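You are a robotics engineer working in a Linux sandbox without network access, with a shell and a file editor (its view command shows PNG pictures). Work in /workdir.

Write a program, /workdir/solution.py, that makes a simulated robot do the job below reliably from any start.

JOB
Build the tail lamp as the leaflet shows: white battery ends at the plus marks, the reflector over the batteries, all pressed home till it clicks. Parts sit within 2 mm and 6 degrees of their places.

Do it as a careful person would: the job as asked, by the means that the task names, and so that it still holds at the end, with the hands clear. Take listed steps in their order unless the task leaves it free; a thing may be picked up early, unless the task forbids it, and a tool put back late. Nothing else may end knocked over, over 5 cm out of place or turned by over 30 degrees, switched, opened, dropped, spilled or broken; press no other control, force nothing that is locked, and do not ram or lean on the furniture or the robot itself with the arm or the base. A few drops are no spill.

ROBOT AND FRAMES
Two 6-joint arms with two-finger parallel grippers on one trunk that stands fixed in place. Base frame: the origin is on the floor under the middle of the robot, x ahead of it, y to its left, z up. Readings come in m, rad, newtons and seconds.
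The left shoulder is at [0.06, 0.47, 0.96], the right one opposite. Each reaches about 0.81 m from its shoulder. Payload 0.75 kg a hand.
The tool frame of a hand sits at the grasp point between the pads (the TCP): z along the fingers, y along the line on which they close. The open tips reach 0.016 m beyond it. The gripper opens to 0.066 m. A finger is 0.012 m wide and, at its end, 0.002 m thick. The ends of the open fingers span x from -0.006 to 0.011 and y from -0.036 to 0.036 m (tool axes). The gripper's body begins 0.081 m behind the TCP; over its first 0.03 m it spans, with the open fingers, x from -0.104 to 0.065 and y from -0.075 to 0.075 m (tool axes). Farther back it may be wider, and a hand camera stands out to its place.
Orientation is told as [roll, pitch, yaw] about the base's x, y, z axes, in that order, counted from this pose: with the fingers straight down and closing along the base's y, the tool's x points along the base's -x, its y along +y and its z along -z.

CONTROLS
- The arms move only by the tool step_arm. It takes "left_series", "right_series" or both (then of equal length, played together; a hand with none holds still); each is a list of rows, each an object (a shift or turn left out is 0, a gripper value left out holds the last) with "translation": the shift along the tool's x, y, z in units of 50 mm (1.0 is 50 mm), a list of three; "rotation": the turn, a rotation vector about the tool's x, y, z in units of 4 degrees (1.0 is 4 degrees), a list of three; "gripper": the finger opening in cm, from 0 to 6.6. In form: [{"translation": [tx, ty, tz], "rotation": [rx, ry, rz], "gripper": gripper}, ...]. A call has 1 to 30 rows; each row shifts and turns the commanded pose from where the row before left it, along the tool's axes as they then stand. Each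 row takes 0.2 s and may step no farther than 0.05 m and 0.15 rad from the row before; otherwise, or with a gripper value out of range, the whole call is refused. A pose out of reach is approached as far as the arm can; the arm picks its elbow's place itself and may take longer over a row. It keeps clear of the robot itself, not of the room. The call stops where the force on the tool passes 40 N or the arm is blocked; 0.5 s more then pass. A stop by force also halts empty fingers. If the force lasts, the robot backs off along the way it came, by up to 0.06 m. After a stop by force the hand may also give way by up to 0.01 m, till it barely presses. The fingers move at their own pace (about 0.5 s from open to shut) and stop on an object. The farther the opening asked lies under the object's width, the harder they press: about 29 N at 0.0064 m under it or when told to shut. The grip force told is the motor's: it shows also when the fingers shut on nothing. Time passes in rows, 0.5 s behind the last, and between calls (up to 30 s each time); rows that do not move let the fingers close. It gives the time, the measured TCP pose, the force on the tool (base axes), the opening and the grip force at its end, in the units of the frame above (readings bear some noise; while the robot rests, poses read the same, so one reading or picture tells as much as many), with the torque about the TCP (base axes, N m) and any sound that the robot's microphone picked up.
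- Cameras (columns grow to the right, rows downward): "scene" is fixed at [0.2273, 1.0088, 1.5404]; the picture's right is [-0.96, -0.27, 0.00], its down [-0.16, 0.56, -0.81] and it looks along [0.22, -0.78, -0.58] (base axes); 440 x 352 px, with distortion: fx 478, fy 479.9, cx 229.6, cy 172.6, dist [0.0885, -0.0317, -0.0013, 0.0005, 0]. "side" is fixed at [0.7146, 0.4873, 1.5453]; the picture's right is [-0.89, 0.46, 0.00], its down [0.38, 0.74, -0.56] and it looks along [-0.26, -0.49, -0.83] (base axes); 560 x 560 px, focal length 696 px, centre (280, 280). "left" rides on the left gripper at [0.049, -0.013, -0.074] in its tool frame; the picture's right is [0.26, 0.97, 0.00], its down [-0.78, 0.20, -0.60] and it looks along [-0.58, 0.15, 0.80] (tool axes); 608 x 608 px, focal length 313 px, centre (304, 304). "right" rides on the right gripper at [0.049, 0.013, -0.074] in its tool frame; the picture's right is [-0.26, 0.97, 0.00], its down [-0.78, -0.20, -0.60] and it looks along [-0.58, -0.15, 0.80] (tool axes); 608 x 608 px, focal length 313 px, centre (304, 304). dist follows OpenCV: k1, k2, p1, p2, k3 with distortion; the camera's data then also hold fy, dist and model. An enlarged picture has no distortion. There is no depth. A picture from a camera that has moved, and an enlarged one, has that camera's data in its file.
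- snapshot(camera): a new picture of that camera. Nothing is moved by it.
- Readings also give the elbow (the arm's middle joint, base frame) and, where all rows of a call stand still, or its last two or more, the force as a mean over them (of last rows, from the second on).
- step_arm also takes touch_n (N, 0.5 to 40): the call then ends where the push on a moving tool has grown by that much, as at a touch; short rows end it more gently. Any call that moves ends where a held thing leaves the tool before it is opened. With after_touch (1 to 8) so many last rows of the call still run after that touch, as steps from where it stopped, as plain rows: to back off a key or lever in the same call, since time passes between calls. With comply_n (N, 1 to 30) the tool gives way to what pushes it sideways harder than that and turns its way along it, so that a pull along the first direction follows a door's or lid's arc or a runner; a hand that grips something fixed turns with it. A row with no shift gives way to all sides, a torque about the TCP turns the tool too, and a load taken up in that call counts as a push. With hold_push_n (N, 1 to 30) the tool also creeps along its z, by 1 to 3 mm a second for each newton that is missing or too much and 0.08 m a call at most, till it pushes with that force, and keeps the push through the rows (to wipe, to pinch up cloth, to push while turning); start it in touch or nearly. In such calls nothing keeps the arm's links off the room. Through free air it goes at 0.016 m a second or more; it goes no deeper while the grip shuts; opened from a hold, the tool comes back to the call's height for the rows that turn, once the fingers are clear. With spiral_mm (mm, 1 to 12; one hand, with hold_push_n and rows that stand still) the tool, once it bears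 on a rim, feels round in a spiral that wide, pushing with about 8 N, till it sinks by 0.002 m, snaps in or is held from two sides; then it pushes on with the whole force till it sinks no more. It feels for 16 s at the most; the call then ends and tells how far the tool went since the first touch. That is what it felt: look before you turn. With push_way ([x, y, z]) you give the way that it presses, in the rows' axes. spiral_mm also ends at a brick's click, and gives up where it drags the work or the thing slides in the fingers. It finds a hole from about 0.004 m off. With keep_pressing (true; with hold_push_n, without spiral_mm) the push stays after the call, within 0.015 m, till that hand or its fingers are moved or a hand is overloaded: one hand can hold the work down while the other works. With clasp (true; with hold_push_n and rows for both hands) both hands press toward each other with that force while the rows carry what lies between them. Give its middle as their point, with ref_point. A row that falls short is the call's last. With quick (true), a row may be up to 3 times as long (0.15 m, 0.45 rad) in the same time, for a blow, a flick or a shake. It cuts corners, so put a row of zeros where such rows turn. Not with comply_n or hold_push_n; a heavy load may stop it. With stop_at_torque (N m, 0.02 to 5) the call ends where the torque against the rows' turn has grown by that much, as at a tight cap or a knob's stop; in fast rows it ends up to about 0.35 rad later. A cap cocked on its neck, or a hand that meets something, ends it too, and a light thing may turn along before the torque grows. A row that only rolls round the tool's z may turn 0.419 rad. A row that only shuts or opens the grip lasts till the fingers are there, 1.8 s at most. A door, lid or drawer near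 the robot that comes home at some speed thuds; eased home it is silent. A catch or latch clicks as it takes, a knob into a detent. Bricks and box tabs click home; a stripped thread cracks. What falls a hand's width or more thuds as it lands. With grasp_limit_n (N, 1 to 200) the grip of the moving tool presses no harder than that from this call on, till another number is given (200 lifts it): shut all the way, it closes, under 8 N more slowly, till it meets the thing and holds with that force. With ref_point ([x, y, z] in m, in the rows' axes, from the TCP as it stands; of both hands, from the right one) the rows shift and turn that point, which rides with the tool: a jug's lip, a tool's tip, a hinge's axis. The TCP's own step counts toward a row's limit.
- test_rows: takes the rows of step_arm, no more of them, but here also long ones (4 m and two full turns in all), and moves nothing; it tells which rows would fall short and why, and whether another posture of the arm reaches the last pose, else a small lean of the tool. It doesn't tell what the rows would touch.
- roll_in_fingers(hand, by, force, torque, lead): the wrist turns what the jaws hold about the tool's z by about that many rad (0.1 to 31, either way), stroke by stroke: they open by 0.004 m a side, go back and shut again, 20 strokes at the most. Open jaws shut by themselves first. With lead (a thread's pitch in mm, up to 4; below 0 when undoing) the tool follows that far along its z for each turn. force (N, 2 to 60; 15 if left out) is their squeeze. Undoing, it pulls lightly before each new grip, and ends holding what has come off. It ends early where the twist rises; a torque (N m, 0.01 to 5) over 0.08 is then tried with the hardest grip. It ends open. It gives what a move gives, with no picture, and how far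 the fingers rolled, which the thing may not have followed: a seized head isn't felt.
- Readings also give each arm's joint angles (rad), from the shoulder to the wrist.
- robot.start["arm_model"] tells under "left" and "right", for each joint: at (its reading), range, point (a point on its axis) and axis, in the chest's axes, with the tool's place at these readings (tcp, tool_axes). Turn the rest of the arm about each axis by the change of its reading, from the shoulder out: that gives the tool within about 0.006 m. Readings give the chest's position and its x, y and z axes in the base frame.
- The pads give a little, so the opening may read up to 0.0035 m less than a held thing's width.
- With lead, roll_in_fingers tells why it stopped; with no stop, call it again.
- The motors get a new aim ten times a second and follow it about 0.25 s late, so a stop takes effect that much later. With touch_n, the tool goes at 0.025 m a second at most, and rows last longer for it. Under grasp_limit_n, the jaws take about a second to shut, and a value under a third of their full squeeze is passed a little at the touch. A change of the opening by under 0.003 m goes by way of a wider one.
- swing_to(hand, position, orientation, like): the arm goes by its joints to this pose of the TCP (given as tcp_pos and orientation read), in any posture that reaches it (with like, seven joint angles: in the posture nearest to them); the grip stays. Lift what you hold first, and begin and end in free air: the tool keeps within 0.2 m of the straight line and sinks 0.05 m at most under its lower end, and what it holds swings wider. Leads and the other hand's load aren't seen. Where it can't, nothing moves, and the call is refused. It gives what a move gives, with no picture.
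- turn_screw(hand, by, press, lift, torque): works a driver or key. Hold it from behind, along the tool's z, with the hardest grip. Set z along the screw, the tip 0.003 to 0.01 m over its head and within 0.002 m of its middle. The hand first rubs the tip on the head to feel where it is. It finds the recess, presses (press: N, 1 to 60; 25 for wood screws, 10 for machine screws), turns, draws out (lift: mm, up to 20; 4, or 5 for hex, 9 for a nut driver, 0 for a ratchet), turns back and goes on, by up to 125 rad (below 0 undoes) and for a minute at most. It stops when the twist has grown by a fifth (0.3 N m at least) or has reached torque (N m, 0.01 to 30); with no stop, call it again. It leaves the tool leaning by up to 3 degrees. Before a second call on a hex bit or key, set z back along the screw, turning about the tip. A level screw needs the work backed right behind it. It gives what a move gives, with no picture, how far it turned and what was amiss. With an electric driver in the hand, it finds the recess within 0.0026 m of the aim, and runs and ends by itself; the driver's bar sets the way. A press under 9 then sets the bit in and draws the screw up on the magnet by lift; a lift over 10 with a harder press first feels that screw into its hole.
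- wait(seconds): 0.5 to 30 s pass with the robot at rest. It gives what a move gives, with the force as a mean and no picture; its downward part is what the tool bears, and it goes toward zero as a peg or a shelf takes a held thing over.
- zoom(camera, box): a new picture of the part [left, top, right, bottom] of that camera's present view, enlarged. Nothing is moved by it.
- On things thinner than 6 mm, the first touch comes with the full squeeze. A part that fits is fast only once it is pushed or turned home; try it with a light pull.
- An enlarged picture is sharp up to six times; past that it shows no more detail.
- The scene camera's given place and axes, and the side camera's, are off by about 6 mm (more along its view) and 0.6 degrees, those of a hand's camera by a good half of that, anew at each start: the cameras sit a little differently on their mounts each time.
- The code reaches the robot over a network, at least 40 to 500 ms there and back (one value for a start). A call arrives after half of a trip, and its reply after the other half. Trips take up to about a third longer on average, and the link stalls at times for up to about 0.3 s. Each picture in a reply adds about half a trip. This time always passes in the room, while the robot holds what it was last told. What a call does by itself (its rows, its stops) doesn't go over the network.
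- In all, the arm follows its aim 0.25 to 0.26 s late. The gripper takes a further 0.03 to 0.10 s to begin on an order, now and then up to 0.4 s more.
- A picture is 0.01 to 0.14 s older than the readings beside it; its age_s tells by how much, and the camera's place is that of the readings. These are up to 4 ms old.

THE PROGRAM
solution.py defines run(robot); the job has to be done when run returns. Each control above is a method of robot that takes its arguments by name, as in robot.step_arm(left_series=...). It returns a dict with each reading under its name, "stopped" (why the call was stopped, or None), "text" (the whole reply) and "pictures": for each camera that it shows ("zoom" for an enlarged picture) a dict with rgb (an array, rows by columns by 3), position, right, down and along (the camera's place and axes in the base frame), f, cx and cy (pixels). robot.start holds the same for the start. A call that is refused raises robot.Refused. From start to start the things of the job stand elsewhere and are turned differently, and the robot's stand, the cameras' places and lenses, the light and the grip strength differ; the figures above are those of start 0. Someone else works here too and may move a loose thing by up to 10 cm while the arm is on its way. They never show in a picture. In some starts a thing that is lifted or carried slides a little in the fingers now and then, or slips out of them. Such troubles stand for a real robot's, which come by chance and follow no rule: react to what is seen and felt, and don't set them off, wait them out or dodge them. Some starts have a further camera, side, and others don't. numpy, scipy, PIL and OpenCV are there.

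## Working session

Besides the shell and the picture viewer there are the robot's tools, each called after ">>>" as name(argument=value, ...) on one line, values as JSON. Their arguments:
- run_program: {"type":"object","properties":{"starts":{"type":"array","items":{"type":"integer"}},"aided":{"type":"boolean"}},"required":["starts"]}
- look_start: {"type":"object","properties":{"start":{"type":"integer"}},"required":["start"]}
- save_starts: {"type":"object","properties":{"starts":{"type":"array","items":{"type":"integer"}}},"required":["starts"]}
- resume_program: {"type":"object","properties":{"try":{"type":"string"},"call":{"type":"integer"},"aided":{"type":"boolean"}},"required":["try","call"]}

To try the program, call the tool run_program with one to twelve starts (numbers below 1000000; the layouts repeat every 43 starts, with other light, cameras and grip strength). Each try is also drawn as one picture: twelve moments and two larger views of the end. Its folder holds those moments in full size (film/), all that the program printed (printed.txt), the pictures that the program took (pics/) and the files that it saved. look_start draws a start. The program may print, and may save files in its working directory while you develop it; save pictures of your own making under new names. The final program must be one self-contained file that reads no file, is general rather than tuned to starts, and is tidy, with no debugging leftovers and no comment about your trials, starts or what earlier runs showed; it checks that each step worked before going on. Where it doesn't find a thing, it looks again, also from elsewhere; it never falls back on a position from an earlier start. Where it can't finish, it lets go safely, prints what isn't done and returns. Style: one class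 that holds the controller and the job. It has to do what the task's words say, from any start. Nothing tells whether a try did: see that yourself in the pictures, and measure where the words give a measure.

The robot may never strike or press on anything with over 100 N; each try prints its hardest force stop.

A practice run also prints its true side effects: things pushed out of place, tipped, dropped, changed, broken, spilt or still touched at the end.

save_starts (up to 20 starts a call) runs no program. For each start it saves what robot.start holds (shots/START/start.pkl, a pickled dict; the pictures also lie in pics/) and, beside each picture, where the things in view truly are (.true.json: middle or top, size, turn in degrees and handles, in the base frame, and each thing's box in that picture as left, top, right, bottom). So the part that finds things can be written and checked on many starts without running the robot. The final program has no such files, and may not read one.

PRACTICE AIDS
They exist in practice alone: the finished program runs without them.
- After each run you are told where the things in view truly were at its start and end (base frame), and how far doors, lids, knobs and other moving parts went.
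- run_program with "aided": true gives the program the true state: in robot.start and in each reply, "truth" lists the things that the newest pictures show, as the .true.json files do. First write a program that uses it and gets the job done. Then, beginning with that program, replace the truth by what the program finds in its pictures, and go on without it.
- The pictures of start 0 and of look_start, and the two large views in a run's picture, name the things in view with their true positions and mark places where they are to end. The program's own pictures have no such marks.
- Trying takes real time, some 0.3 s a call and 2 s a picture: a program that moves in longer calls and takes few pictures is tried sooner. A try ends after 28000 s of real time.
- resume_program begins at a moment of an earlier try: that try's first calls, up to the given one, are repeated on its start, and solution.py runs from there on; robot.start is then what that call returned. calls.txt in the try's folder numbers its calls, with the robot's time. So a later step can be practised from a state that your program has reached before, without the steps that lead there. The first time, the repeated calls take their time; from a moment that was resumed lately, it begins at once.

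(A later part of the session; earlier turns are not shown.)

```bash
cd /workdir; cat src/job.py
```

```text
from plan import *

# ---------------------------------------------------------------- the controller and the job

STIFFNESS = np.array([43, 265, 227, 10, 37, 10])  # N m per rad
SAG = np.array([0, 12, 6, 3.3, 3.3, 0]) / STIFFNESS  # rad per m of lever
FRICTION = np.array([4, 12, 9, 1, 1, 4]) * 1e-3  # rad that a sliding joint trails its aim
SCATTER = np.array([1.5, 3, 4, 2, 3.5, 3]) * 1e-3  # rad round the place where it comes to rest
RUN_UP = np.array([6, 8, 10, 12, 14, 14]) * 1e-3  # rad that make sure that it breaks loose
SWING, LIFT, NOD = 0, 1, 4  # the shoulder's two joints and the wrist's pitch
CARRY_HEIGHT = 50 * MM
FULL_GRIP, LIGHT_GRIP = 200, 3  # N
ROUND_RING = 64 * MM  # the opening that leaves the seal or the lens loose between the fingers
# Where the hands look from: the arm, its fingertips' x and y (mm) and its lean (degrees).
LOOKOUTS = [[(0, 300, 170, -4), (0, 370, 170, 4), (0, 440, 170, 12), (1, 300, -90, -4), (1, 370, -90, 4), (1, 440, -90, 12)],
            [(1, 250, -190, -8), (1, 360, -200, 0), (1, 460, -180, 14), (1, 370, -60, 8),
             (0, 250, 70, -8), (0, 370, 80, 8), (0, 330, 290, 0), (0, 450, 260, 14)]]


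def lifted(T, height):
    return pose(z=height) @ T


def apart(a, b):
    return np.linalg.norm(a[:2, 3] - b[:2, 3])


def turn_between(a, b):
    return abs(wrap(yaw_of(a) - yaw_of(b)))


def in_units(tolerance, miss):
    """A miss in units of a tolerance: six sizes, or six allowed deviations as columns."""
    return np.linalg.solve(np.diag(tolerance) if tolerance.ndim == 1 else tolerance, miss)


def gripper_row(opening):
    return {"gripper": float(np.clip(opening * 100, 0, 6.6))}


class LampBuilder:
    def __init__(self, robot):
        self.robot = robot
        start = robot.start
        chest = frame(np.array(start["chest axes"]).T, start["chest position"])
        self.arms = [
            SimpleNamespace(name=name, index=index, chain=chain_of(start["arm_model"][name], chest), errors=np.zeros(18),
                            lag=np.c_[np.zeros(6), SAG, FRICTION], lens=view_of(start["pictures"][name]),
                            lag_doubt=np.array([np.diag([4e-3, 0.3 * s, 0.3 * f + 1e-3]) ** 2 for s, f in zip(SAG, FRICTION)]),
                            held=None, parked=False, eye_fits=[])
            for index, name in enumerate(("left", "right"))]
        self.parts = [SimpleNamespace(name=name, kind=KINDS[name], pose=None, spot=None, home=None, fallen=False)
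                      for name in ["base"] + [s.name for s in STEPS]]
        self.lamp = self.parts[0]
        self.steps = list(STEPS)
        self.table = TABLE_GUESS
        self.sightings, self.boards, self.ground = [], {}, np.zeros((0, 2))
        self.failed_grasps, self.missed = [], []  # in the present step; the latter are places where a part was sought in vain
        self.landmark = None
        self.seated = None  # the pose in the lamp of the present step's part, once it is home
        self.note(start)
        for arm in self.arms:
            arm.aim = arm.q.copy()
            arm.eye = arm.given_eye = inv(forward(arm.chain, arm.q)[0]) @ arm.lens.read

    # ------------------------------------------------------------ moving

    def note(self, reply):
        for arm in self.arms:
            turn = Rotation.from_euler("xyz", reply[f"{arm.name}_orientation"]).as_matrix()
            q = np.array(reply[f"{arm.name}_joint angles"])[JOINTS]
            T, moves = forward(arm.chain, q)
            miss = gap(frame(turn @ TOOL_DOWN, reply[f"{arm.name}_tcp_pos"]), T)
            weight = np.array([15, 15, 15, 1, 1, 1]) ** 2
            arm.q = q + np.linalg.solve(moves.T * weight @ moves + np.eye(6), moves.T * weight @ miss)
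            arm.width = reply[f"{arm.name}_width"]
        if self.steps and self.steps[0].clicks and any(sound in str(reply.get("heard")) for sound in ("snap", "click")):
            self.seated = self.steps[0].seat

    def play(self, arm, rows, **options):
        """Run rows on one arm. Returns whether it was neither stopped nor fell short."""
        reply = self.robot.step_arm(**{f"{arm.name}_series": rows}, **options)
        self.note(reply)
        halted = reply["stopped"] or f"{arm.name} hand out of reach" in reply["text"]
        if halted:
            arm.aim = self.aim_for(arm, arm.q)
            arm.lag_doubt[:, 0, 0] += 1e-4
        return not halted

    def check_hold(self, arm):
        part = arm.held
        if part and arm.width < max(part.grasp.width - 5 * MM, 0.5 * MM):
            here, places = self.tool(arm) @ part.grip, [part.home]
            if part is not self.lamp and self.lamp.pose is not None:
                places.append(self.lamp.pose @ self.steps[0].seat @ shift(z=self.steps[0].entry / 2))
            part.pose = next((place for place in places if apart(here, place) < 10 * MM), None)
            arm.held, part.fallen = None, True
            raise RuntimeError(f"the {part.name} is not in the fingers")

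    def tool(self, arm):
        return true_tool(arm, arm.q)[0]

    def lag_terms(self, arm, q, ways):
        """What a joint's lag behind its aim grows with: a bias, the weight's lever and the way it slides."""
        return np.c_[np.ones(6), forward(arm.chain, q)[1][2], ways]

    def aim_for(self, arm, q, ways=np.zeros(6)):
        return q + (arm.lag * self.lag_terms(arm, q, ways)).sum(1)

    def drive(self, arm, aims, opening=None, speed=25 * MM):
        """Lead the joints' aims through the given angles. Returns whether nothing stopped the arm."""
        path = [arm.aim]
        for aim in aims:
            change = aim - path[-1]
            moves = forward(arm.chain, aim)[1] @ change
            count = max(np.linalg.norm(moves[:3]) / speed, np.linalg.norm(moves[3:]) / 0.1, np.abs(change).max() / 0.1)
            path += list(np.linspace(path[-1], aim, int(count) + 2)[1:])
        poses = [forward(arm.chain, aim)[0] for aim in path + path[-1:]]
        steps = [twist(inv(a) @ b) for a, b in zip(poses, poses[1:])]
        rows = [{"translation": (s[:3] / (50 * MM)).tolist(), "rotation": (s[3:] / (4 * DEG)).tolist()} for s in steps]
        if opening is not None:
            rows[0].update(gripper_row(opening))
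        arm.parked = False
        for first in range(0, len(rows), 30):
            free = self.play(arm, rows[first:first + 30])
            if free:
                arm.aim = path[min(first + 30, len(path) - 1)]
            self.check_hold(arm)
            if not free:
                return False
        return True

    def follow(self, arm, path, opening=None, speed=25 * MM, touching=False):
        """Take the joints along a path and, in free air, learn how far they trail their aims."""
        changes = np.diff([arm.q, *path], axis=0)
        ways = np.sign(changes) * (np.abs(changes) > 1e-3)
        aims = [self.aim_for(arm, q, way) for q, way in zip([arm.q, *path], [ways[0], *ways])]
        arm.lag_doubt[:, 0, 0] += (5e-4 + min(0.01 * np.abs(path[-1] - arm.q).max(), 4e-3)) ** 2
        if not self.drive(arm, aims, opening, speed):
            return False
        terms = self.lag_terms(arm, arm.q, ways[-1])
        for j in np.flatnonzero(ways[-1] * (not touching)):
            spread = arm.lag_doubt[j] @ terms[j]
            gain = spread / (terms[j] @ spread + SCATTER[j] ** 2)
            arm.lag[j] += gain * np.clip(arm.aim[j] - arm.q[j] - arm.lag[j] @ terms[j], -0.02, 0.02)
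            arm.lag_doubt[j] -= np.outer(gain, spread)
        return True

    def miss_of(self, arm, goal, point):
        """How far a point of the tool (its pose in the tool frame) is from its goal, in the goal's axes."""
        T, moves = true_tool(arm, arm.q)
        here, back = T @ point, np.kron(np.eye(2), goal[:3, :3].T)
        moves = moves[:, :6]
        moves[:3] += np.cross(moves[3:].T, here[:3, 3] - T[:3, 3]).T
        return back @ gap(goal, here), back @ moves

    def is_at(self, arm, goal, point, tolerance):
        return np.all(np.abs(in_units(tolerance, self.miss_of(arm, goal, point)[0])) < 1)

    def nudge(self, arm, goal, point, tolerance, joints=None):
        """Correct a small miss with as few joints as will do, since each one that moves adds scatter.

        Where the joints are given, the move may touch something and is slow."""
        miss, moves = self.miss_of(arm, goal, point)
        lifts = (goal[:3, :3] @ moves[:3])[2]
        miss, moves = in_units(tolerance, miss), in_units(tolerance, moves)
        choices = []
        for bits in [sum(1 << j for j in joints)] if joints else range(1, 64):
            used = (bits >> np.arange(6)) & 1
            slope = moves * used
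            change = np.linalg.solve(slope.T @ slope + 30 * np.eye(6), slope.T @ miss)
            choices.append((((miss - slope @ change) ** 2).sum() + 0.03 * ((slope * SCATTER) ** 2).sum() + 0.1 * used.sum(),
                            bits, change))
        change = min(choices)[2]
        change /= max(np.abs(change).max() / 0.08, 1)
        ways = np.sign(np.where(np.abs(lifts) > 0.1, -lifts, change)) * (change != 0)
        run_up = np.where(change * ways > RUN_UP, 0, ways * (np.minimum(change * ways, 0) - RUN_UP))
        path = [arm.q + run_up, arm.q + change]
        return self.follow(arm, path if run_up.any() else path[1:], speed=(3 if joints else 5) * MM, touching=bool(joints))

    def home_in(self, arm, goal, point, tolerance, tries=10, joints=None):
        """Nudge until the readings put a point of the tool at its goal, or the arm has been halted twice."""
        halts = 0
        for _ in range(tries):
            if halts == 2 or self.is_at(arm, goal, point, tolerance):
                break
            halts += not self.nudge(arm, goal, point, tolerance, joints)
        return self.is_at(arm, goal, point, tolerance)

    def bear_down(self, arm, force, point):
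        """Aim so that a point of the tool pushes straight down with a force."""
        here = pose(*(self.tool(arm) @ point)[:3, 3])
        lifts = self.miss_of(arm, here, point)[1][2]
        rest = self.aim_for(arm, arm.q, -np.sign(lifts) * (np.abs(lifts) > 0.1))
        return self.drive(arm, [rest - force * lifts / STIFFNESS], speed=3 * MM)

    def relax(self, arm):
        self.drive(arm, [self.aim_for(arm, arm.q)], speed=6 * MM)

    def grip(self, arm, opening, force=FULL_GRIP):
        self.play(arm, [gripper_row(opening)] + [{}] * (2 if force == FULL_GRIP else 5), grasp_limit_n=force)

    def joints(self, arm, goal):
        q = read_joints(arm, goal)
        if q is None:
            raise RuntimeError(f"a pose is out of the {arm.name} arm's reach")
        return q

    def glide(self, arm, goal, opening=None, speed=8 * MM, touching=False):
        """Move the tool along a short, nearly straight way."""
        q = self.joints(arm, goal)
        if np.abs(q - arm.q).max() > 1:
            return self.travel(arm, goal, opening)
        return self.follow(arm, [q], opening, speed, touching)

    def raised(self, arm, q, height):
        """Joint angles with the tool higher up: straight above if that is in reach, else by the shoulder alone."""
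        T, moves = true_tool(arm, q)
        above = read_joints(arm, lifted(T, height))
        return above if above is not None and np.abs(above - q).max() < 1 else q + np.eye(6)[LIFT] * height / moves[2, LIFT]

    def rise(self, arm, height):
        self.follow(arm, [self.raised(arm, arm.q, height)], speed=6 * MM, touching=True)

    def travel(self, arm, goal, opening=None):
        """Move the tool to a pose by a way that stays above the things on the table."""
        points = hand_points(arm.width)
        if arm.held:
            points = np.vstack([points, carry(arm.held.grip, corners(arm.held.kind))])

        def high(q):
            x, _, z = carry(true_tool(arm, q)[0], points).T
            front, _, top = arm.chain.trunk
            lack = (np.where(x < front + 15 * MM, top + 10 * MM, self.table + CARRY_HEIGHT) - z).max()
            return self.raised(arm, q, lack) if lack > 0 else q

        end = self.joints(arm, goal)
        for _ in range(2):
            first, last = high(arm.q), high(end)
            way = [high(q) for q in np.linspace(first, last, int(np.abs(last - first).max() / 0.15) + 2)] + [end]
            way = [q for q, before in zip(way, [arm.q] + way) if np.abs(q - before).max() > 5e-3]
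            if self.follow(arm, way or [end], opening) or self.is_at(arm, goal, np.eye(4), doubt(10, 10, 4, 4)):
                return True
            self.rise(arm, 20 * MM)
        raise RuntimeError(f"the {arm.name} arm was halted on its way")

    def park(self, arm):
        if not arm.parked:
            self.travel(arm, pinch(250, 400 * (1 - 2 * arm.index), 950, np.pi))
            arm.parked = True

    def make_room(self, arm):
        self.park(self.arms[1 - arm.index])

    # ------------------------------------------------------------ seeing

    def picture(self, arm, points=None):
        """A new view of a hand's camera, enlarged round the given points (camera frame)."""
        if points is not None:
            lens = arm.lens
            pixels = np.clip(project(lens, points), 0, lens.size)
            low, high = pixels.min(0), pixels.max(0)
            side = int(np.clip((high - low).max() + 30, 110, lens.size.min()))
            left, top = np.clip((low + high - side) / 2, 0, lens.size - side).astype(int).tolist()
            if side < 0.85 * lens.size.min():
                box = [left, top, left + side, top + side]
                return view_of(self.robot.zoom(camera=arm.name, box=box)["pictures"]["zoom"])
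        return view_of(self.robot.snapshot(camera=arm.name)["pictures"][arm.name])

    def find_fingertips(self, arm, view):
        """Measure where the hand's camera truly sits from the open fingers that it shows."""
        fingers = moved(shape([fingers_shape(arm.width).edges], []), inv(arm.given_eye))
        arm.eye_fits.append(best_fit(view, fingers, np.eye(4), np.array([2.5, 2.5, 4.5, 5, 5, 5]) * MM, tries=14))
        arm.eye = arm.given_eye @ inv(max(arm.eye_fits, key=merit).T)

    def camera(self, arm):
        return self.tool(arm) @ arm.eye

    def covers(self, arm, with_held=True):
        """The solids of the fingers and of what they hold, in the camera's frame. The lens's body hides nothing."""
        solids = moved(fingers_shape(arm.width), inv(arm.eye)).solids
        if arm.held and with_held:
            solids += moved(arm.held.kind.form, inv(arm.eye) @ arm.held.grip).solids[int(arm.held.name == "lens"):]
        return solids

    def levels(self, part):
        """The heights over the table at which a part may lie flat."""
        return [level * MM for level in ([BOARDS[part.name][0]] if part.name in BOARDS else []) + [-part.kind.foot]]

    def record(self, arm, q, part, fit):
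        """Keep a sighting of a resting part, in place of any from the same posture."""
        if part.spot is None:
            T = true_tool(arm, q)[0] @ arm.eye @ fit.T
< truncated lines 294-787 >
... * 2.2 * MM
        self.glide(arm, lifted(goal(), MM) @ inv(part.grip), speed=4 * MM)
        for _ in range(5):
            self.home_in(arm, goal(), part.grip, within)
            self.compare(arm)
            if self.is_at(arm, goal(), part.grip, 1.3 * within):
                break
        turn = (step.entry - depth - self.off_seat(arm, step)[2]) * MM / true_tool(arm, arm.q)[1][2, LIFT]
        self.follow(arm, [arm.q + turn * np.eye(6)[LIFT]], speed=1.5 * MM, touching=True)

    def press_till_click(self, arm, point):
        for force in (6, 12, 19):
            if self.seated is None:
                self.bear_down(arm, force, point)

    def press_home(self, arm, step):
        if step.clicks:
            self.press_till_click(arm, arm.held.grip)
        else:
            self.bear_down(arm, 10, arm.held.grip)
        self.relax(arm)

    def fit_inside(self, arm, step):
        """Lower the held part into its seat and press it home. Later tries aim off along the line of sight."""
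        part = arm.held
        sightline = unit((inv(part.grip) @ arm.eye)[:2, 3])
        for off in (0, 0, 1.5, -1.5, 0, 3, -3):
            self.approach(arm, step)
            seat = step.seat @ shift(*off * step.play * sightline)
            self.lower(arm, step, seat, 3.5, 4)
            if 3 < self.off_seat(arm, step)[2] < step.entry - 1.5:
                self.follow(arm, [self.joints(arm, self.lamp.pose @ seat @ inv(part.grip))], speed=1.5 * MM, touching=True)
            self.compare(arm, far=True)
            x, y, height = self.off_seat(arm, step)
            if height < max(step.entry - 1.8, 3) and max(abs(x), abs(y)) < (1.8 if height > step.entry - 4 else 3.5):
                self.press_home(arm, step)
                if not step.clicks and self.seat_seen(arm, part, step, step.entry - 1.2) is not None:
                    break
            if self.seated is not None:
                break
            if not self.leave_lamp(arm, (step.entry + 12 - min(height, step.entry)) * MM, self.lamp.kind):
                self.press_home(arm, step)  # it may be only wedged
                break
        else:
            raise RuntimeError(f"the {part.name} didn't go home")
        if part.name == "circuit board":
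            self.leave_well(arm, step)
        else:
            self.let_go(arm, 6 * MM)
        if not step.clicks:
            self.seated = self.seat_seen(arm, part, step, 3.5)

    def shove(self, arm, *shifts):
        """Take the fingertips through shifts (mm) along the lamp's axes, by the two joints that hardly change their height."""
        here = frame(self.lamp.pose[:3, :3], carry(self.tool(arm), TIP))
        joints = np.eye(6)[:, [SWING, NOD]]
        slope = self.miss_of(arm, here, pose(*TIP))[1][:2] @ joints
        self.follow(arm, [arm.q + joints @ np.linalg.solve(slope, way) * MM for way in shifts], speed=3 * MM, touching=True)

    def beside_ring(self, arm, part, step):
        """Bring the open fingertips to the height of a ring on the lamp. Returns the shift (mm) to their place on it."""
        height, play = step.ring.reach
        goal = self.lamp.pose @ shift(part.grasp.point[0, 3] / MM, 0, height)
        self.home_in(arm, goal, pose(*TIP), doubt(100, play, 1e5, 1e5), 4, [LIFT])
        return self.miss_of(arm, goal, pose(*TIP))[0][:2] / MM

    def fit_round(self, arm, step):
        """Lay the held ring on the lamp's wall, a little toward one end, and let it fall round the wall.

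        Swept sideways between the open fingers, it drops at that end. Moved along, it drops at the other."""
        part, lie = arm.held, None
        self.approach(arm, step)
        back, front = (self.best_push(arm, part, step, end)[0] for end in (-1, 1))
        self.lower(arm, step, step.seat @ shift(1.8 if front + 1.5 < back else -2.5), 5, 1.5)
        self.release(arm, ROUND_RING)
        for side in (1, -1, 1, -1, 1):
            if not (lie and lie.hooked):
                middle = self.beside_ring(arm, part, step)
                self.shove(arm, *(middle + [0, side * y] for y in (9, -9, -3)))
                lie = self.lie_of(arm, part, step)
            if lie.low_end and not self.push_ring(arm, part, step, lie.low_end):
                self.draw_ring(arm, part, step, -lie.low_end * np.clip(abs(lie.along) + 5, 7, 11))
            lie = self.finish_ring(arm, part, step)
            if self.seated is not None:
                break
        self.lift_off(arm)

    def best_push(self, arm, part, step, end):
        """The cost and the pose of the best way to push one end of a ring without turning the hand round."""
        pushes = [g for g in step.ring.pushes if g.point[0, 3] * end > 0 and turn_between(g.tool, part.grasp.tool) < 1]
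        costs = pushing_costs([arm], pushes, self.lamp.pose[None], self.obstacles(self.lamp))[:, 0]
        return costs.min(), pushes[costs.argmin()]

    def push_ring(self, arm, part, step, end):
        """Push the ring's low end home with the fingers' edges. Returns False if they can't come down there."""
        lamp, (cost, push) = self.lamp, self.best_push(arm, part, step, end)
        if not np.isfinite(cost):
            return False
        start, point = lamp.pose @ push.point, inv(push.tool) @ push.point
        self.rise(arm, 30 * MM)
        self.travel(arm, lifted(start, 12 * MM) @ inv(point), 30 * MM)
        self.glide(arm, start @ inv(point), speed=4 * MM, touching=True)
        self.home_in(arm, start, point, doubt(4, 1.8, 4, 4), 3)
        path = [self.joints(arm, start @ shift(-end * x, 0, z) @ inv(point)) for x, z in ((18, 1.2), (8, 3))]
        self.follow(arm, path, speed=2.5 * MM, touching=True)
        lamp.pose, lamp.spot = lamp.pose @ shift(-end * 4), None
        part.pose = lamp.pose @ step.seat
        return True

    def draw_ring(self, arm, part, step, way):
        """Pinch the ring lightly and draw it some way (mm) along the lamp."""
        self.beside_ring(arm, part, step)
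        self.grip(arm, 0, LIGHT_GRIP)
        before = self.tool(arm)
        self.shove(arm, [way, 0])
        part.pose = self.tool(arm) @ inv(before) @ part.pose
        self.lamp.pose = self.lamp.pose @ shift(way / 2)
        self.grip(arm, ROUND_RING)

    def finish_ring(self, arm, part, step):
        """Look from above whether the seal is home. Else come down beside the ring, press a level lens home,
        and return how the ring lay."""
        def beside(more):
            return self.lamp.pose @ shift(z=step.ring.reach[0] + more - part.grasp.point[2, 3] / MM) @ part.grasp.tool

        self.rise(arm, 22 * MM)
        self.travel(arm, beside(30 if step.clicks else 45), WIDE_OPEN)
        if not step.clicks:
            self.seated = self.seat_seen(arm, part, step, 3.5)
            if self.seated is not None:
                return None
        lie = self.lie_of(arm, part, step)
        self.glide(arm, beside(16))
        self.home_in(arm, beside(16), np.eye(4), doubt(2, 3, 2, 2), 3)
        self.glide(arm, beside(0), speed=4 * MM, touching=True)
        if step.clicks:
            lie = self.lie_of(arm, part, step)
            if lie.level:
                self.beside_ring(arm, part, step)
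                self.grip(arm, 0)
                self.press_till_click(arm, inv(self.tool(arm)) @ part.pose)
                self.release(arm, ROUND_RING)
        return lie

    def fit_in(self, arm, step):
        self.travel(arm, self.lamp.pose @ step.seat @ shift(z=step.entry + 14) @ inv(arm.held.grip))
        (self.fit_round if step.ring else self.fit_inside)(arm, step)
        if self.seated is None:
            self.parts[1].fallen = True
            raise RuntimeError(f"the {step.name} is not down in its place")

    def locate(self, arm, part, step):
        """Measure the lamp and a part at or near its seat. Returns the view and what hides the part, if both show."""
        lamp, camera, covers, form = self.lamp, self.camera(arm), self.covers(arm, False), part.kind.form
        guess, wide = inv(camera) @ lamp.pose, 2 if step.ring else 1
        view = self.picture(arm, carry(guess, corners(lamp.kind, 10)))
        body = best_fit(view, lamp.kind.form, guess, doubt(2.5 + wide, 1.5, 0.8, 2),
                        covers + moved(form, guess @ step.seat).solids, 8 * wide)
        covers, seat = covers + moved(lamp.kind.form, body.T).solids, body.T @ step.seat
        fit = max((best_fit(view, form, seat @ shift(z=z), doubt(wide, 1.5, 1 + wide, 1), covers, 4 * wide)
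                   for z in np.linspace(0, step.entry, 3)), key=lambda fit: fit.score)
        if fit.score < part.kind.sharpness or body.score < 0.28:
            return None
        lamp.pose, lamp.spot, part.pose, part.spot, part.grip = camera @ body.T, None, camera @ fit.T, None, arm.eye @ fit.T
        return view, covers

    def locate_lens(self, arm, lens):
        """Measure the lens on the lamp and, by the mirror block under it, the lamp. Returns whether the lens shows."""
        lamp, camera, covers = self.lamp, self.camera(arm), self.covers(arm)
        guess = inv(camera) @ lens.pose
        view = self.picture(arm, carry(guess, corners(lens.kind, 12)))
        fit = best_fit(view, lens.kind.form, guess, doubt(5, 2.5, 3, 2.5), covers, 14)
        if fit.score < 0.3:
            return False
        lie = inv(lamp.pose) @ camera @ fit.T
        guess = inv(camera) @ lamp.pose @ pose(*lie[:2, 3], 0, yaw_of(lie))
        body = best_fit(view, self.landmark, guess, doubt(3, 0.3, 0.1, 1), covers + moved(lens.kind.form, fit.T).solids[1:], 10)
        lamp.pose, lamp.spot, lens.pose = camera @ (body.T if body.score > 0.2 else guess), None, camera @ fit.T
        return True

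    def lie_of(self, arm, part, step):
        """Look how a loose ring lies on the lamp: its shift along it (mm), which end is down, and whether that is
        round the wall or the whole ring is level."""
        if not (self.locate_lens(arm, part) if part.name == "lens" else self.locate(arm, part, step)):
            self.lose(part, f"the {part.name} can't be made out on the lamp")
        x, y, height, roll, pitch, _ = twist(inv(self.lamp.pose @ step.seat) @ part.pose)
        end = np.sign(pitch) * (abs(pitch) > step.ring.slant)
        return SimpleNamespace(along=x / MM, low_end=end, hooked=end and abs(y) < 1.3 * MM and abs(roll) < 1.5 * DEG,
                               level=not end and height < (step.entry - 1.2) * MM)

    def seat_seen(self, arm, part, step, height):
        """A part's pose in the lamp, if it is seen in its place with no corner above a height (mm); else None."""
        seen = self.locate(arm, part, step)
        if not seen:
            return None
        (view, covers), body = seen, inv(self.camera(arm)) @ self.lamp.pose
        off = np.abs(carry(inv(self.lamp.pose @ step.seat) @ part.pose, corners(part.kind)) - corners(part.kind)).max(0)
        if np.any(off > np.array([2.5, 2.5, height]) * MM) or (part.name == "seal" and not shows_seal(view, body, covers)):
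            return None
        return inv(body) @ best_fit(view, part.kind.form, body @ step.seat, doubt(0.7, 0.15, 0.2, 1.2), covers).T

    # ------------------------------------------------------------ the job

    def advance(self):
        """Make one move: fit the next part, or bring it or the lamp to a better place first."""
        self.survey()
        step, upright = self.steps[0], self.parts[1].kind.name == self.steps[0].name
        move = self.next_move() if upright else self.turning_move(self.parts[1])
        far = self.parts[1] if move else max(self.parts[:2], key=self.remoteness)
        pull = self.best_pull(far) if not move or self.remoteness(far) > 2 else None
        if pull:
            if self.look_at(pull[0], far, pull[1].tool):
                self.draw_nearer(pull[0], far, *pull[1:])
            return
        if not move:
            self.lamp.pose = None
            self.lose(self.parts[1], f"there is no way to bring the {step.name} and the lamp together")
        part, arm, held, taken, target = move
        if turn_between(taken, part.pose) > np.pi / 2:
            part.pose, part.spot = taken, None
        self.failed_grasps.append((arm, held, taken))
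        if (target is not None or self.look_at(arm, self.lamp, step.seat @ held.tool)) and self.look_at(arm, part, held.tool):
            on_lamp = upright and self.is_on_lamp(part)
            if on_lamp and not step.clicks and apart(part.pose, self.lamp.pose @ step.seat) < 5 * MM:
                self.seated = self.seat_seen(arm, part, step, 3.5)
                if self.seated is not None:
                    return
            self.pick(arm, part, held)
            if on_lamp and self.holds_fast(arm):
                self.put_down(arm, part.home)
            elif target is None:
                self.fit_in(arm, step)
            else:
                self.put_down(arm, target)
        self.failed_grasps.pop()

    def free_hand(self, arm):
        """Put back what a hand holds, unless it has clicked home, and lift the hand off."""
        if arm.held and self.seated is None:
            self.attempt(self.put_down, arm, arm.held.home)
        if arm.held:
            self.let_go(arm, 10 * MM)
        elif not arm.parked:
            self.relax(arm)
            self.grip(arm, max(arm.width + 8 * MM, 30 * MM))
            self.rise(arm, 30 * MM)

    def attempt(self, action, *arguments):
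        """Do something that may go wrong. Returns whether it went well."""
        try:
            action(*arguments)
            return True
        except (RuntimeError, ValueError, self.robot.Refused) as trouble:
            print(f"Trouble: {trouble}.")
            return False

    def do_step(self):
        """Work on the next step till it is done."""
        part, troubles = self.parts[1], 0
        self.failed_grasps, self.missed, self.seated = [], [], None
        for _ in range(18):
            if not self.attempt(self.advance):
                troubles += 1
                for arm in self.arms:
                    self.attempt(self.free_hand, arm)
            if self.seated is not None or troubles > 9:
                break
        if self.seated is None:
            raise LookupError(f"the {part.name} could not be fitted")
        self.lamp.kind = with_part(self.lamp.kind, part.name, self.seated)
        if part.name == "mirror block":
            self.landmark = moved(part.kind.form, self.seated)
        del self.steps[0], self.parts[1]

    def build(self):
        try:
            while self.steps:
                self.do_step()
        except LookupError as trouble:
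            print(f"Giving up: {trouble}.")
            for arm in self.arms:
                self.attempt(self.free_hand, arm)
        for arm in self.arms:
            self.attempt(self.park, arm)
        print(f"Not done: {', '.join(step.name for step in self.steps)}." if self.steps else "The lamp is built.")


def run(robot):
    LampBuilder(robot).build()
```

```bash
cd /workdir; sed -n 290,560p src/job.py
```

```text
    def record(self, arm, q, part, fit):
        """Keep a sighting of a resting part, in place of any from the same posture."""
        if part.spot is None:
            T = true_tool(arm, q)[0] @ arm.eye @ fit.T
            height = T[2, 3] - self.table
            level = min(self.levels(part), key=lambda level: abs(level - height))
            level = height if part.fallen and height - level > 5 * MM else level
            slack = doubt(1000, 0.7, 0.3, 90) * [1, 1, 1, 20 if part.name == "battery" else 1, 1, 1]
            part.spot = SimpleNamespace(pose=T, height=level, slack=slack * (30 if part.fallen else 1))
        self.sightings = [s for s in self.sightings
                          if s.spot is not part.spot or s.arm is not arm or np.abs(s.q - q).max() > 0.03]
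        self.sightings.append(SimpleNamespace(arm=arm, q=q, spot=part.spot, T=fit.T, weight=fit.weight))

    def calibrate(self):
        self.table = adjust(self.arms, self.sightings, self.table)
        for part in self.parts:
            if part.spot and part.pose is not None:
                part.pose = part.spot.pose

    def lies(self, part):
        """The kinds that a part may show as: after a fall, the circuit board may be on its other side."""
        others = [k for k in KINDS.values() if k.name.endswith(part.name) and k.name != part.kind.name]
        return [part.kind] + others * part.fallen

    def fit_fallen(self, view, camera, part, lie, fit, covers):
        """The best kind and fit, from a first pair, for a part that may have fallen onto something or onto another side."""
        if not part.fallen:
            return lie, fit
        spread = doubt(3, 5, 10, 5) * [1, 1, 1, 0.02 if part.name == "battery" else 1, 1, 1]
        fit = max(fit, best_fit(view, lie.form, fit.T, spread, covers, 24), key=merit)
        fits, lies = [(lie, fit)], self.lies(part)
        for other, yaw, roll in product(lies if len(lies) > 1 else [], (0, 90, 180, 270), (0, 180)):
            guess = fit.T @ lie.middle @ pose(yaw=yaw * DEG, roll=roll * DEG) @ inv(other.middle)
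            if (camera @ guess)[2, 2] > np.cos(50 * DEG):
                fits.append((other, best_fit(view, other.form, guess, doubt(1.5, 1.5, 3, 2), covers, 3)))
        return max(fits, key=lambda pair: pair[1].count * (pair[1].score - 0.15))

    def lose(self, part, message):
        """Forget where a part is, so that it is sought anew."""
        part.pose, part.spot, part.fallen = None, None, True
        raise RuntimeError(message)

    def sight(self, arm, part, far):
        """Find a resting part near its known pose, from afar or close by. Returns whether it is there."""
        camera, covers, lie = self.camera(arm), self.covers(arm), part.kind
        guess = inv(camera) @ part.pose
        view = self.picture(arm, carry(guess, corners(lie, 16 if far else 5)))
        fits = [best_fit(view, lie.form, guess, doubt(4, 2.5, 1.2, 2.5) if far else doubt(1.5, 1, 0.7, 1), covers, 4)]
        if far or fits[0].score < lie.sharpness + 0.05:
            middle = part.pose[:2, 3]
            for _, place in likely_places(view, camera, clear_of(view, covers), lie, part.pose[2, 3],
                                          middle - 25 * MM, middle + 25 * MM, 1):
                if (lie.turnable or part.name in ("base", "lens")) and turn_between(place, part.pose) > np.pi / 2:
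                    place = place @ pose(yaw=np.pi)
                fits.append(best_fit(view, lie.form, inv(camera) @ place, doubt(3.5, 3, 1.5, 6), covers, 6))
        lie, fit = self.fit_fallen(view, camera, part, lie, max(fits, key=merit), covers)
        if fit.score < lie.sharpness or fit.count < 40 or (lie is not part.kind and not far):
            return False
        seen = camera @ fit.T
        if lie is not part.kind or apart(seen, part.pose) > (12 if far else 4) * MM or turn_between(seen, part.pose) > 5 * DEG:
            part.kind, part.spot = lie, None
        self.record(arm, arm.q, part, fit)
        self.calibrate()
        part.pose = self.camera(arm) @ fit.T
        return True

    def search_area(self, part, attempt):
        """The corners of the area to search. It ends short of the leaflet, whose drawn reflector is much like the real one."""
        if len(self.ground):
            far = max(self.ground[:, 0].max() + 0.05, 0.59) + 0.025 * attempt
        else:
            far = 0.59 if part.name == "reflector" else 0.67
        return np.array([[0.1, -0.4], [far, 0.45]])

    def candidates(self, arm, view, part, attempt):
        """Things in a view that have a part's colours and, enlarged, its edges."""
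        camera, covers, found = self.camera(arm), self.covers(arm), []
        clear, area, lenient = clear_of(view, covers), self.search_area(part, attempt), attempt > 0 or len(self.ground) > 0
        for sought, level in product(self.lies(part), self.levels(part)[:1 + lenient]):
            for likeness, place in likely_places(view, camera, clear, sought, self.table + level, *area, 3):
                taken = any(other.pose is not None and apart(other.pose, place) < 12 * MM
                            for other in self.parts if other.name in (part.name, "lens"))
                if likeness < sought.likeness - 0.1 * lenient or taken or self.is_seated(part, place):
                    continue
                guess = inv(camera) @ place
                close = self.picture(arm, carry(guess, corners(sought, 8)))
                ends = [guess, guess @ pose(yaw=np.pi)] if part.name in ("base", "lens") else [guess]
                fit = max((best_fit(close, sought.form, end, doubt(6, 10, 4, 6), covers, 5) for end in ends), key=merit)
                lie, fit = self.fit_fallen(close, camera, part, sought, fit, covers)
                score = fit.score - 0.08 * sum(apart(miss, camera @ fit.T) < 20 * MM for miss in self.missed)
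                if score > lie.sharpness and fit.count > 60:
                    found.append(SimpleNamespace(arm=arm, q=arm.q, fit=fit, pose=camera @ fit.T, kind=lie, level=level,
                                                 worth=score + likeness))
        return found

    def is_seated(self, part, place):
        """Whether a place is that of a like part that already sits in the lamp."""
        return self.lamp.pose is not None and any(apart(self.lamp.pose @ s.seat, place) < 9 * MM and s.name == part.name
                                                  for s in STEPS[:len(STEPS) - len(self.steps)])

    def survey(self):
        """Look over the table for every part whose place is unknown, from other lookouts too if need be."""
        for attempt, lookouts in enumerate(LOOKOUTS * 2):
            missing = [part for part in self.parts if part.pose is None]
            if not missing:
                return
            found, looks = {part.name: [] for part in missing}, []
            for index, x, y, lean in lookouts:
                arm, lookout = self.arms[index], pinch(x, y, 1040 - 40 * (attempt // 2), np.pi, lean * DEG)
                if read_joints(arm, lookout) is None:
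                    continue
                self.make_room(arm)
                self.travel(arm, lookout, WIDE_OPEN)
                view = self.picture(arm)
                if len(arm.eye_fits) < 3:
                    self.find_fingertips(arm, view)
                looks.append((view, arm, arm.q, self.covers(arm)))
                for name, part in {part.name: part for part in missing}.items():
                    found[name] += self.candidates(arm, view, part, attempt)
            for part in missing:
                self.identify(part, found[part.name])
            self.calibrate()
            for part in missing:
                self.map_round(part)
            if len(missing) == len(STEPS) + 1 and len(self.ground):
                self.widen_ground([(view, true_tool(arm, q)[0] @ arm.eye, covers) for view, arm, q, covers in looks])
        missing = [part.name for part in self.parts if part.pose is None]
        if missing:
            raise LookupError(f"not found: {', '.join(missing)}")

    def identify(self, part, found):
        """Take the best of the candidates for a part, with those that show the same thing."""
        def same(a, b):
            turn = turn_between(a.pose, b.pose)
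            turn = min(turn, np.pi - turn) if a.kind.turnable else turn
            return a.kind is b.kind and apart(a.pose, b.pose) < (20 if a.arm is b.arm else 60) * MM and turn < 15 * DEG

        if not found:
            return
        best = max(found, key=lambda a: a.worth + 0.04 * min(sum(same(a, b) for b in found), 3))
        part.kind, part.pose, part.spot = best.kind, best.pose, None
        alike = [best] + [other for other in found if same(best, other) and other is not best]
        found[:] = [other for other in found if not same(best, other)]
        for other in alike:
            if turn_between(other.pose, best.pose) > np.pi / 2:
                flip = np.kron(np.eye(2), np.diag([-1, -1, 1]))
                other.fit.T, other.fit.weight = other.fit.T @ pose(yaw=np.pi), flip @ other.fit.weight @ flip
            self.record(other.arm, other.q, part, other.fit)
        if not len(self.ground):
            part.spot.height = best.level

    def map_round(self, part):
        """Note the board under a part, and that there is table under both and toward the robot."""
        if part.pose is None:
            return
        things = [(part.pose, part.kind.half)]
        if part.name in ("battery", "circuit board") and part.spot.height > 12 * MM and not part.fallen:
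            _, middle, half = BOARDS[part.name]
            things.append((pose(*part.pose[:3, 3], yaw_of(part.pose)) @ shift(*middle), np.array(half, float)))
            self.boards[part.name] = (*things[-1], self.table + 10 * MM)
        for T, half in things:
            self.ground = np.vstack([self.ground, carry(T, np.c_[outline(*half), np.zeros(4)] * MM)[:, :2]])
        near, right, left = self.ground[:, 0].min(), self.ground[:, 1].min(), self.ground[:, 1].max()
        self.ground = np.vstack([self.ground, [near, right], [near, left]])

    def widen_ground(self, looks):
        """Extend the known ground to the left as far as the views show bare table."""
        near, left = self.ground[:, 0].min(), self.ground[:, 1].max()
        xs, ys = near + np.arange(5, 215, 4) * MM, left + np.arange(20, 180, 4) * MM
        clean = bare_table(looks, np.stack(np.meshgrid(xs, ys, [self.table]), -1)[:, :, 0]).all(1)
        end = ys[np.argmin(np.r_[clean[:-1], False])] - 35 * MM
        if end > left:
            self.ground = np.vstack([self.ground, [near, end], [xs[-1] - 35 * MM, end]])

    def measure_held(self, arm, view=None):
        """Measure how the held part lies in the fingers. A slide counts only if the part is as plain as at first."""
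        part, covers = arm.held, self.covers(arm, False)
        guess = inv(arm.eye) @ part.grip
        view = view or self.picture(arm, carry(guess, corners(part.kind, 5)))
        first = part.plainness is None
        plain = part.kind.sharpness + 0.08 if first else 0.85 * part.plainness
        fit = best_fit(view, part.kind.form, guess, doubt(1.5, 1.2, 2, 1) if first else doubt(0.25, 0.25, 0.4, 0.2), covers, 1 + 4 * first)
        if fit.score < plain:
            across = np.abs(part.grasp.tool[:3, 1])
            slid = best_fit(view, part.kind.form, guess, np.r_[(4 - 3 * across) * MM, (1.5 + 7 * across) * DEG], covers, 16)
            if slid.score > (fit.score if first else max(plain, 1.25 * fit.score)):
                fit = slid
        if fit.score < 0.75 * part.kind.sharpness:
            raise RuntimeError(f"the {part.name} can't be made out in the fingers")
        if first:
            part.plainness = fit.score
        if first or fit.score > plain:
            part.grip = arm.eye @ fit.T

    def compare(self, arm, far=False):
        """Measure the held part and the lamp in one picture. Through the lens, the mirror block marks the lamp."""
        part, lamp, camera = arm.held, self.lamp, self.camera(arm)
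        guess = inv(camera) @ lamp.pose
        view = self.picture(arm, np.vstack([carry(inv(arm.eye) @ part.grip, corners(part.kind)),
                                            carry(guess, corners(lamp.kind))]))
        red_on_red = part.name == "reflector" and (inv(lamp.pose) @ self.tool(arm) @ part.grip)[2, 3] < (lamp.kind.top + 7) * MM
        if not red_on_red:
            self.measure_held(arm, view)
        spread = doubt(2.5, 1.2, 0.6, 1.2) if far else doubt(1.2, 0.6, 0.3, 0.6)
        if part.name == "lens":
            for spread, tries, good in ((spread * [1, 1, 0.3, 0.3, 0.3, 0.3], 3, 0.2), (doubt(6, 0.4, 0.2, 2), 24, 0.27)):
                fit = best_fit(view, self.landmark, guess, spread, self.covers(arm), tries)
                if fit.score > good and fit.count > 60:
                    lamp.pose, lamp.spot = camera @ fit.T, None
                    break
            return
        fit = best_fit(view, lamp.kind.form, guess, spread, self.covers(arm), 3)
        if fit.score < 0.33:
            fit = max(fit, best_fit(view, lamp.kind.form, guess, doubt(6, 1.2, 0.6, 4), self.covers(arm), 24), key=merit)
        if fit.score < 0.25 or fit.count < 30:
            self.lose(lamp, "the lamp is not where it was")
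        lamp.pose, lamp.spot = camera @ fit.T, None

    # ------------------------------------------------------------ planning

    def obstacles(self, part):
        others = [(other.pose, other.kind.half, other.pose[2, 3] + other.kind.top * MM)
                  for other in self.parts if other is not part]
        return others + list(self.boards.values())

    def handling(self, part):
        """The places where a part lies or may be put, and for each arm and grasp the cost of holding it there."""
        obstacles, grasps = self.obstacles(part), GRASPS[part.kind.name]
        own = [part.pose, part.pose @ pose(yaw=np.pi)] if part.kind.turnable else [part.pose]
        places = np.concatenate([own, free_places(part.kind, self.ground, obstacles, self.table)])
        costs = holding_costs(self.arms, grasps, places)
        below = [thing for thing in obstacles if clearance(part.pose[:3, 3], [thing]) > 0]
        below += [slab(self.table - 4 * MM)] * part.fallen
        costs[:, :len(own)] += np.tile([[crowding(g, place, below) for place in own] for g in grasps], (2, 1))
        for row, (arm, g) in enumerate((arm, g) for arm in self.arms for g in grasps):
            for failed_arm, failed, place in self.failed_grasps:
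                alike = np.allclose(failed.point[:2], g.point[:2]) and abs(failed.tool[:3, 1] @ g.tool[:3, 1]) > 0.9
                costs[row] += 0.5 * (failed_arm is arm and failed is g)
                costs[row, :len(own)] += 1.2 * (alike and apart(place, part.pose) < 15 * MM)
            if part is self.lamp and not g.fits and len(self.steps) < len(STEPS) - 2:
                costs[row] = np.inf
        return places, costs, len(own)

    def choice(self, part, row):
        grasps = GRASPS[part.kind.name]
        return self.arms[row // len(grasps)], grasps[row % len(grasps)]

    def fetching(self, part):
        """For each arm and grasp, the cost of getting a part so into the hand, and the first move toward that."""
        places, costs, own = self.handling(part)
        start = costs[:, :own].argmin(1)
        direct = costs[:, :own].min(1)
        firsts = [(row, places[start[row]], None) for row in range(len(costs))]
        if len(places) == own:
            return direct, firsts
        carried = direct[:, None] + costs[:, own:] + MOVE_COSTS[part.name]
        carrier = carried.argmin(0)
        if part.name == "lens" and self.is_on_lamp(part, 25 * MM):
            direct = np.full(len(direct), np.inf)  # it hides the lamp, so it goes by way of the table
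        relayed = carried.min(0) + costs[:, own:]
        for row, stop in enumerate(relayed.argmin(1)):
            if relayed[row, stop] < direct[row]:
                firsts[row] = (carrier[stop], places[start[carrier[stop]]], places[own + stop])
        return np.minimum(direct, relayed.min(1)), firsts

    def next_move(self):
        """The first move of the cheapest way through the steps that are left: the part, the arm, the grasp,
        the part's pose as it is to be taken, and the place to put it (None for its seat)."""
        places, carrying, _ = self.handling(self.lamp)
        value = np.zeros(len(places))
        for step, part in zip(self.steps[::-1], self.parts[:0:-1]):
```

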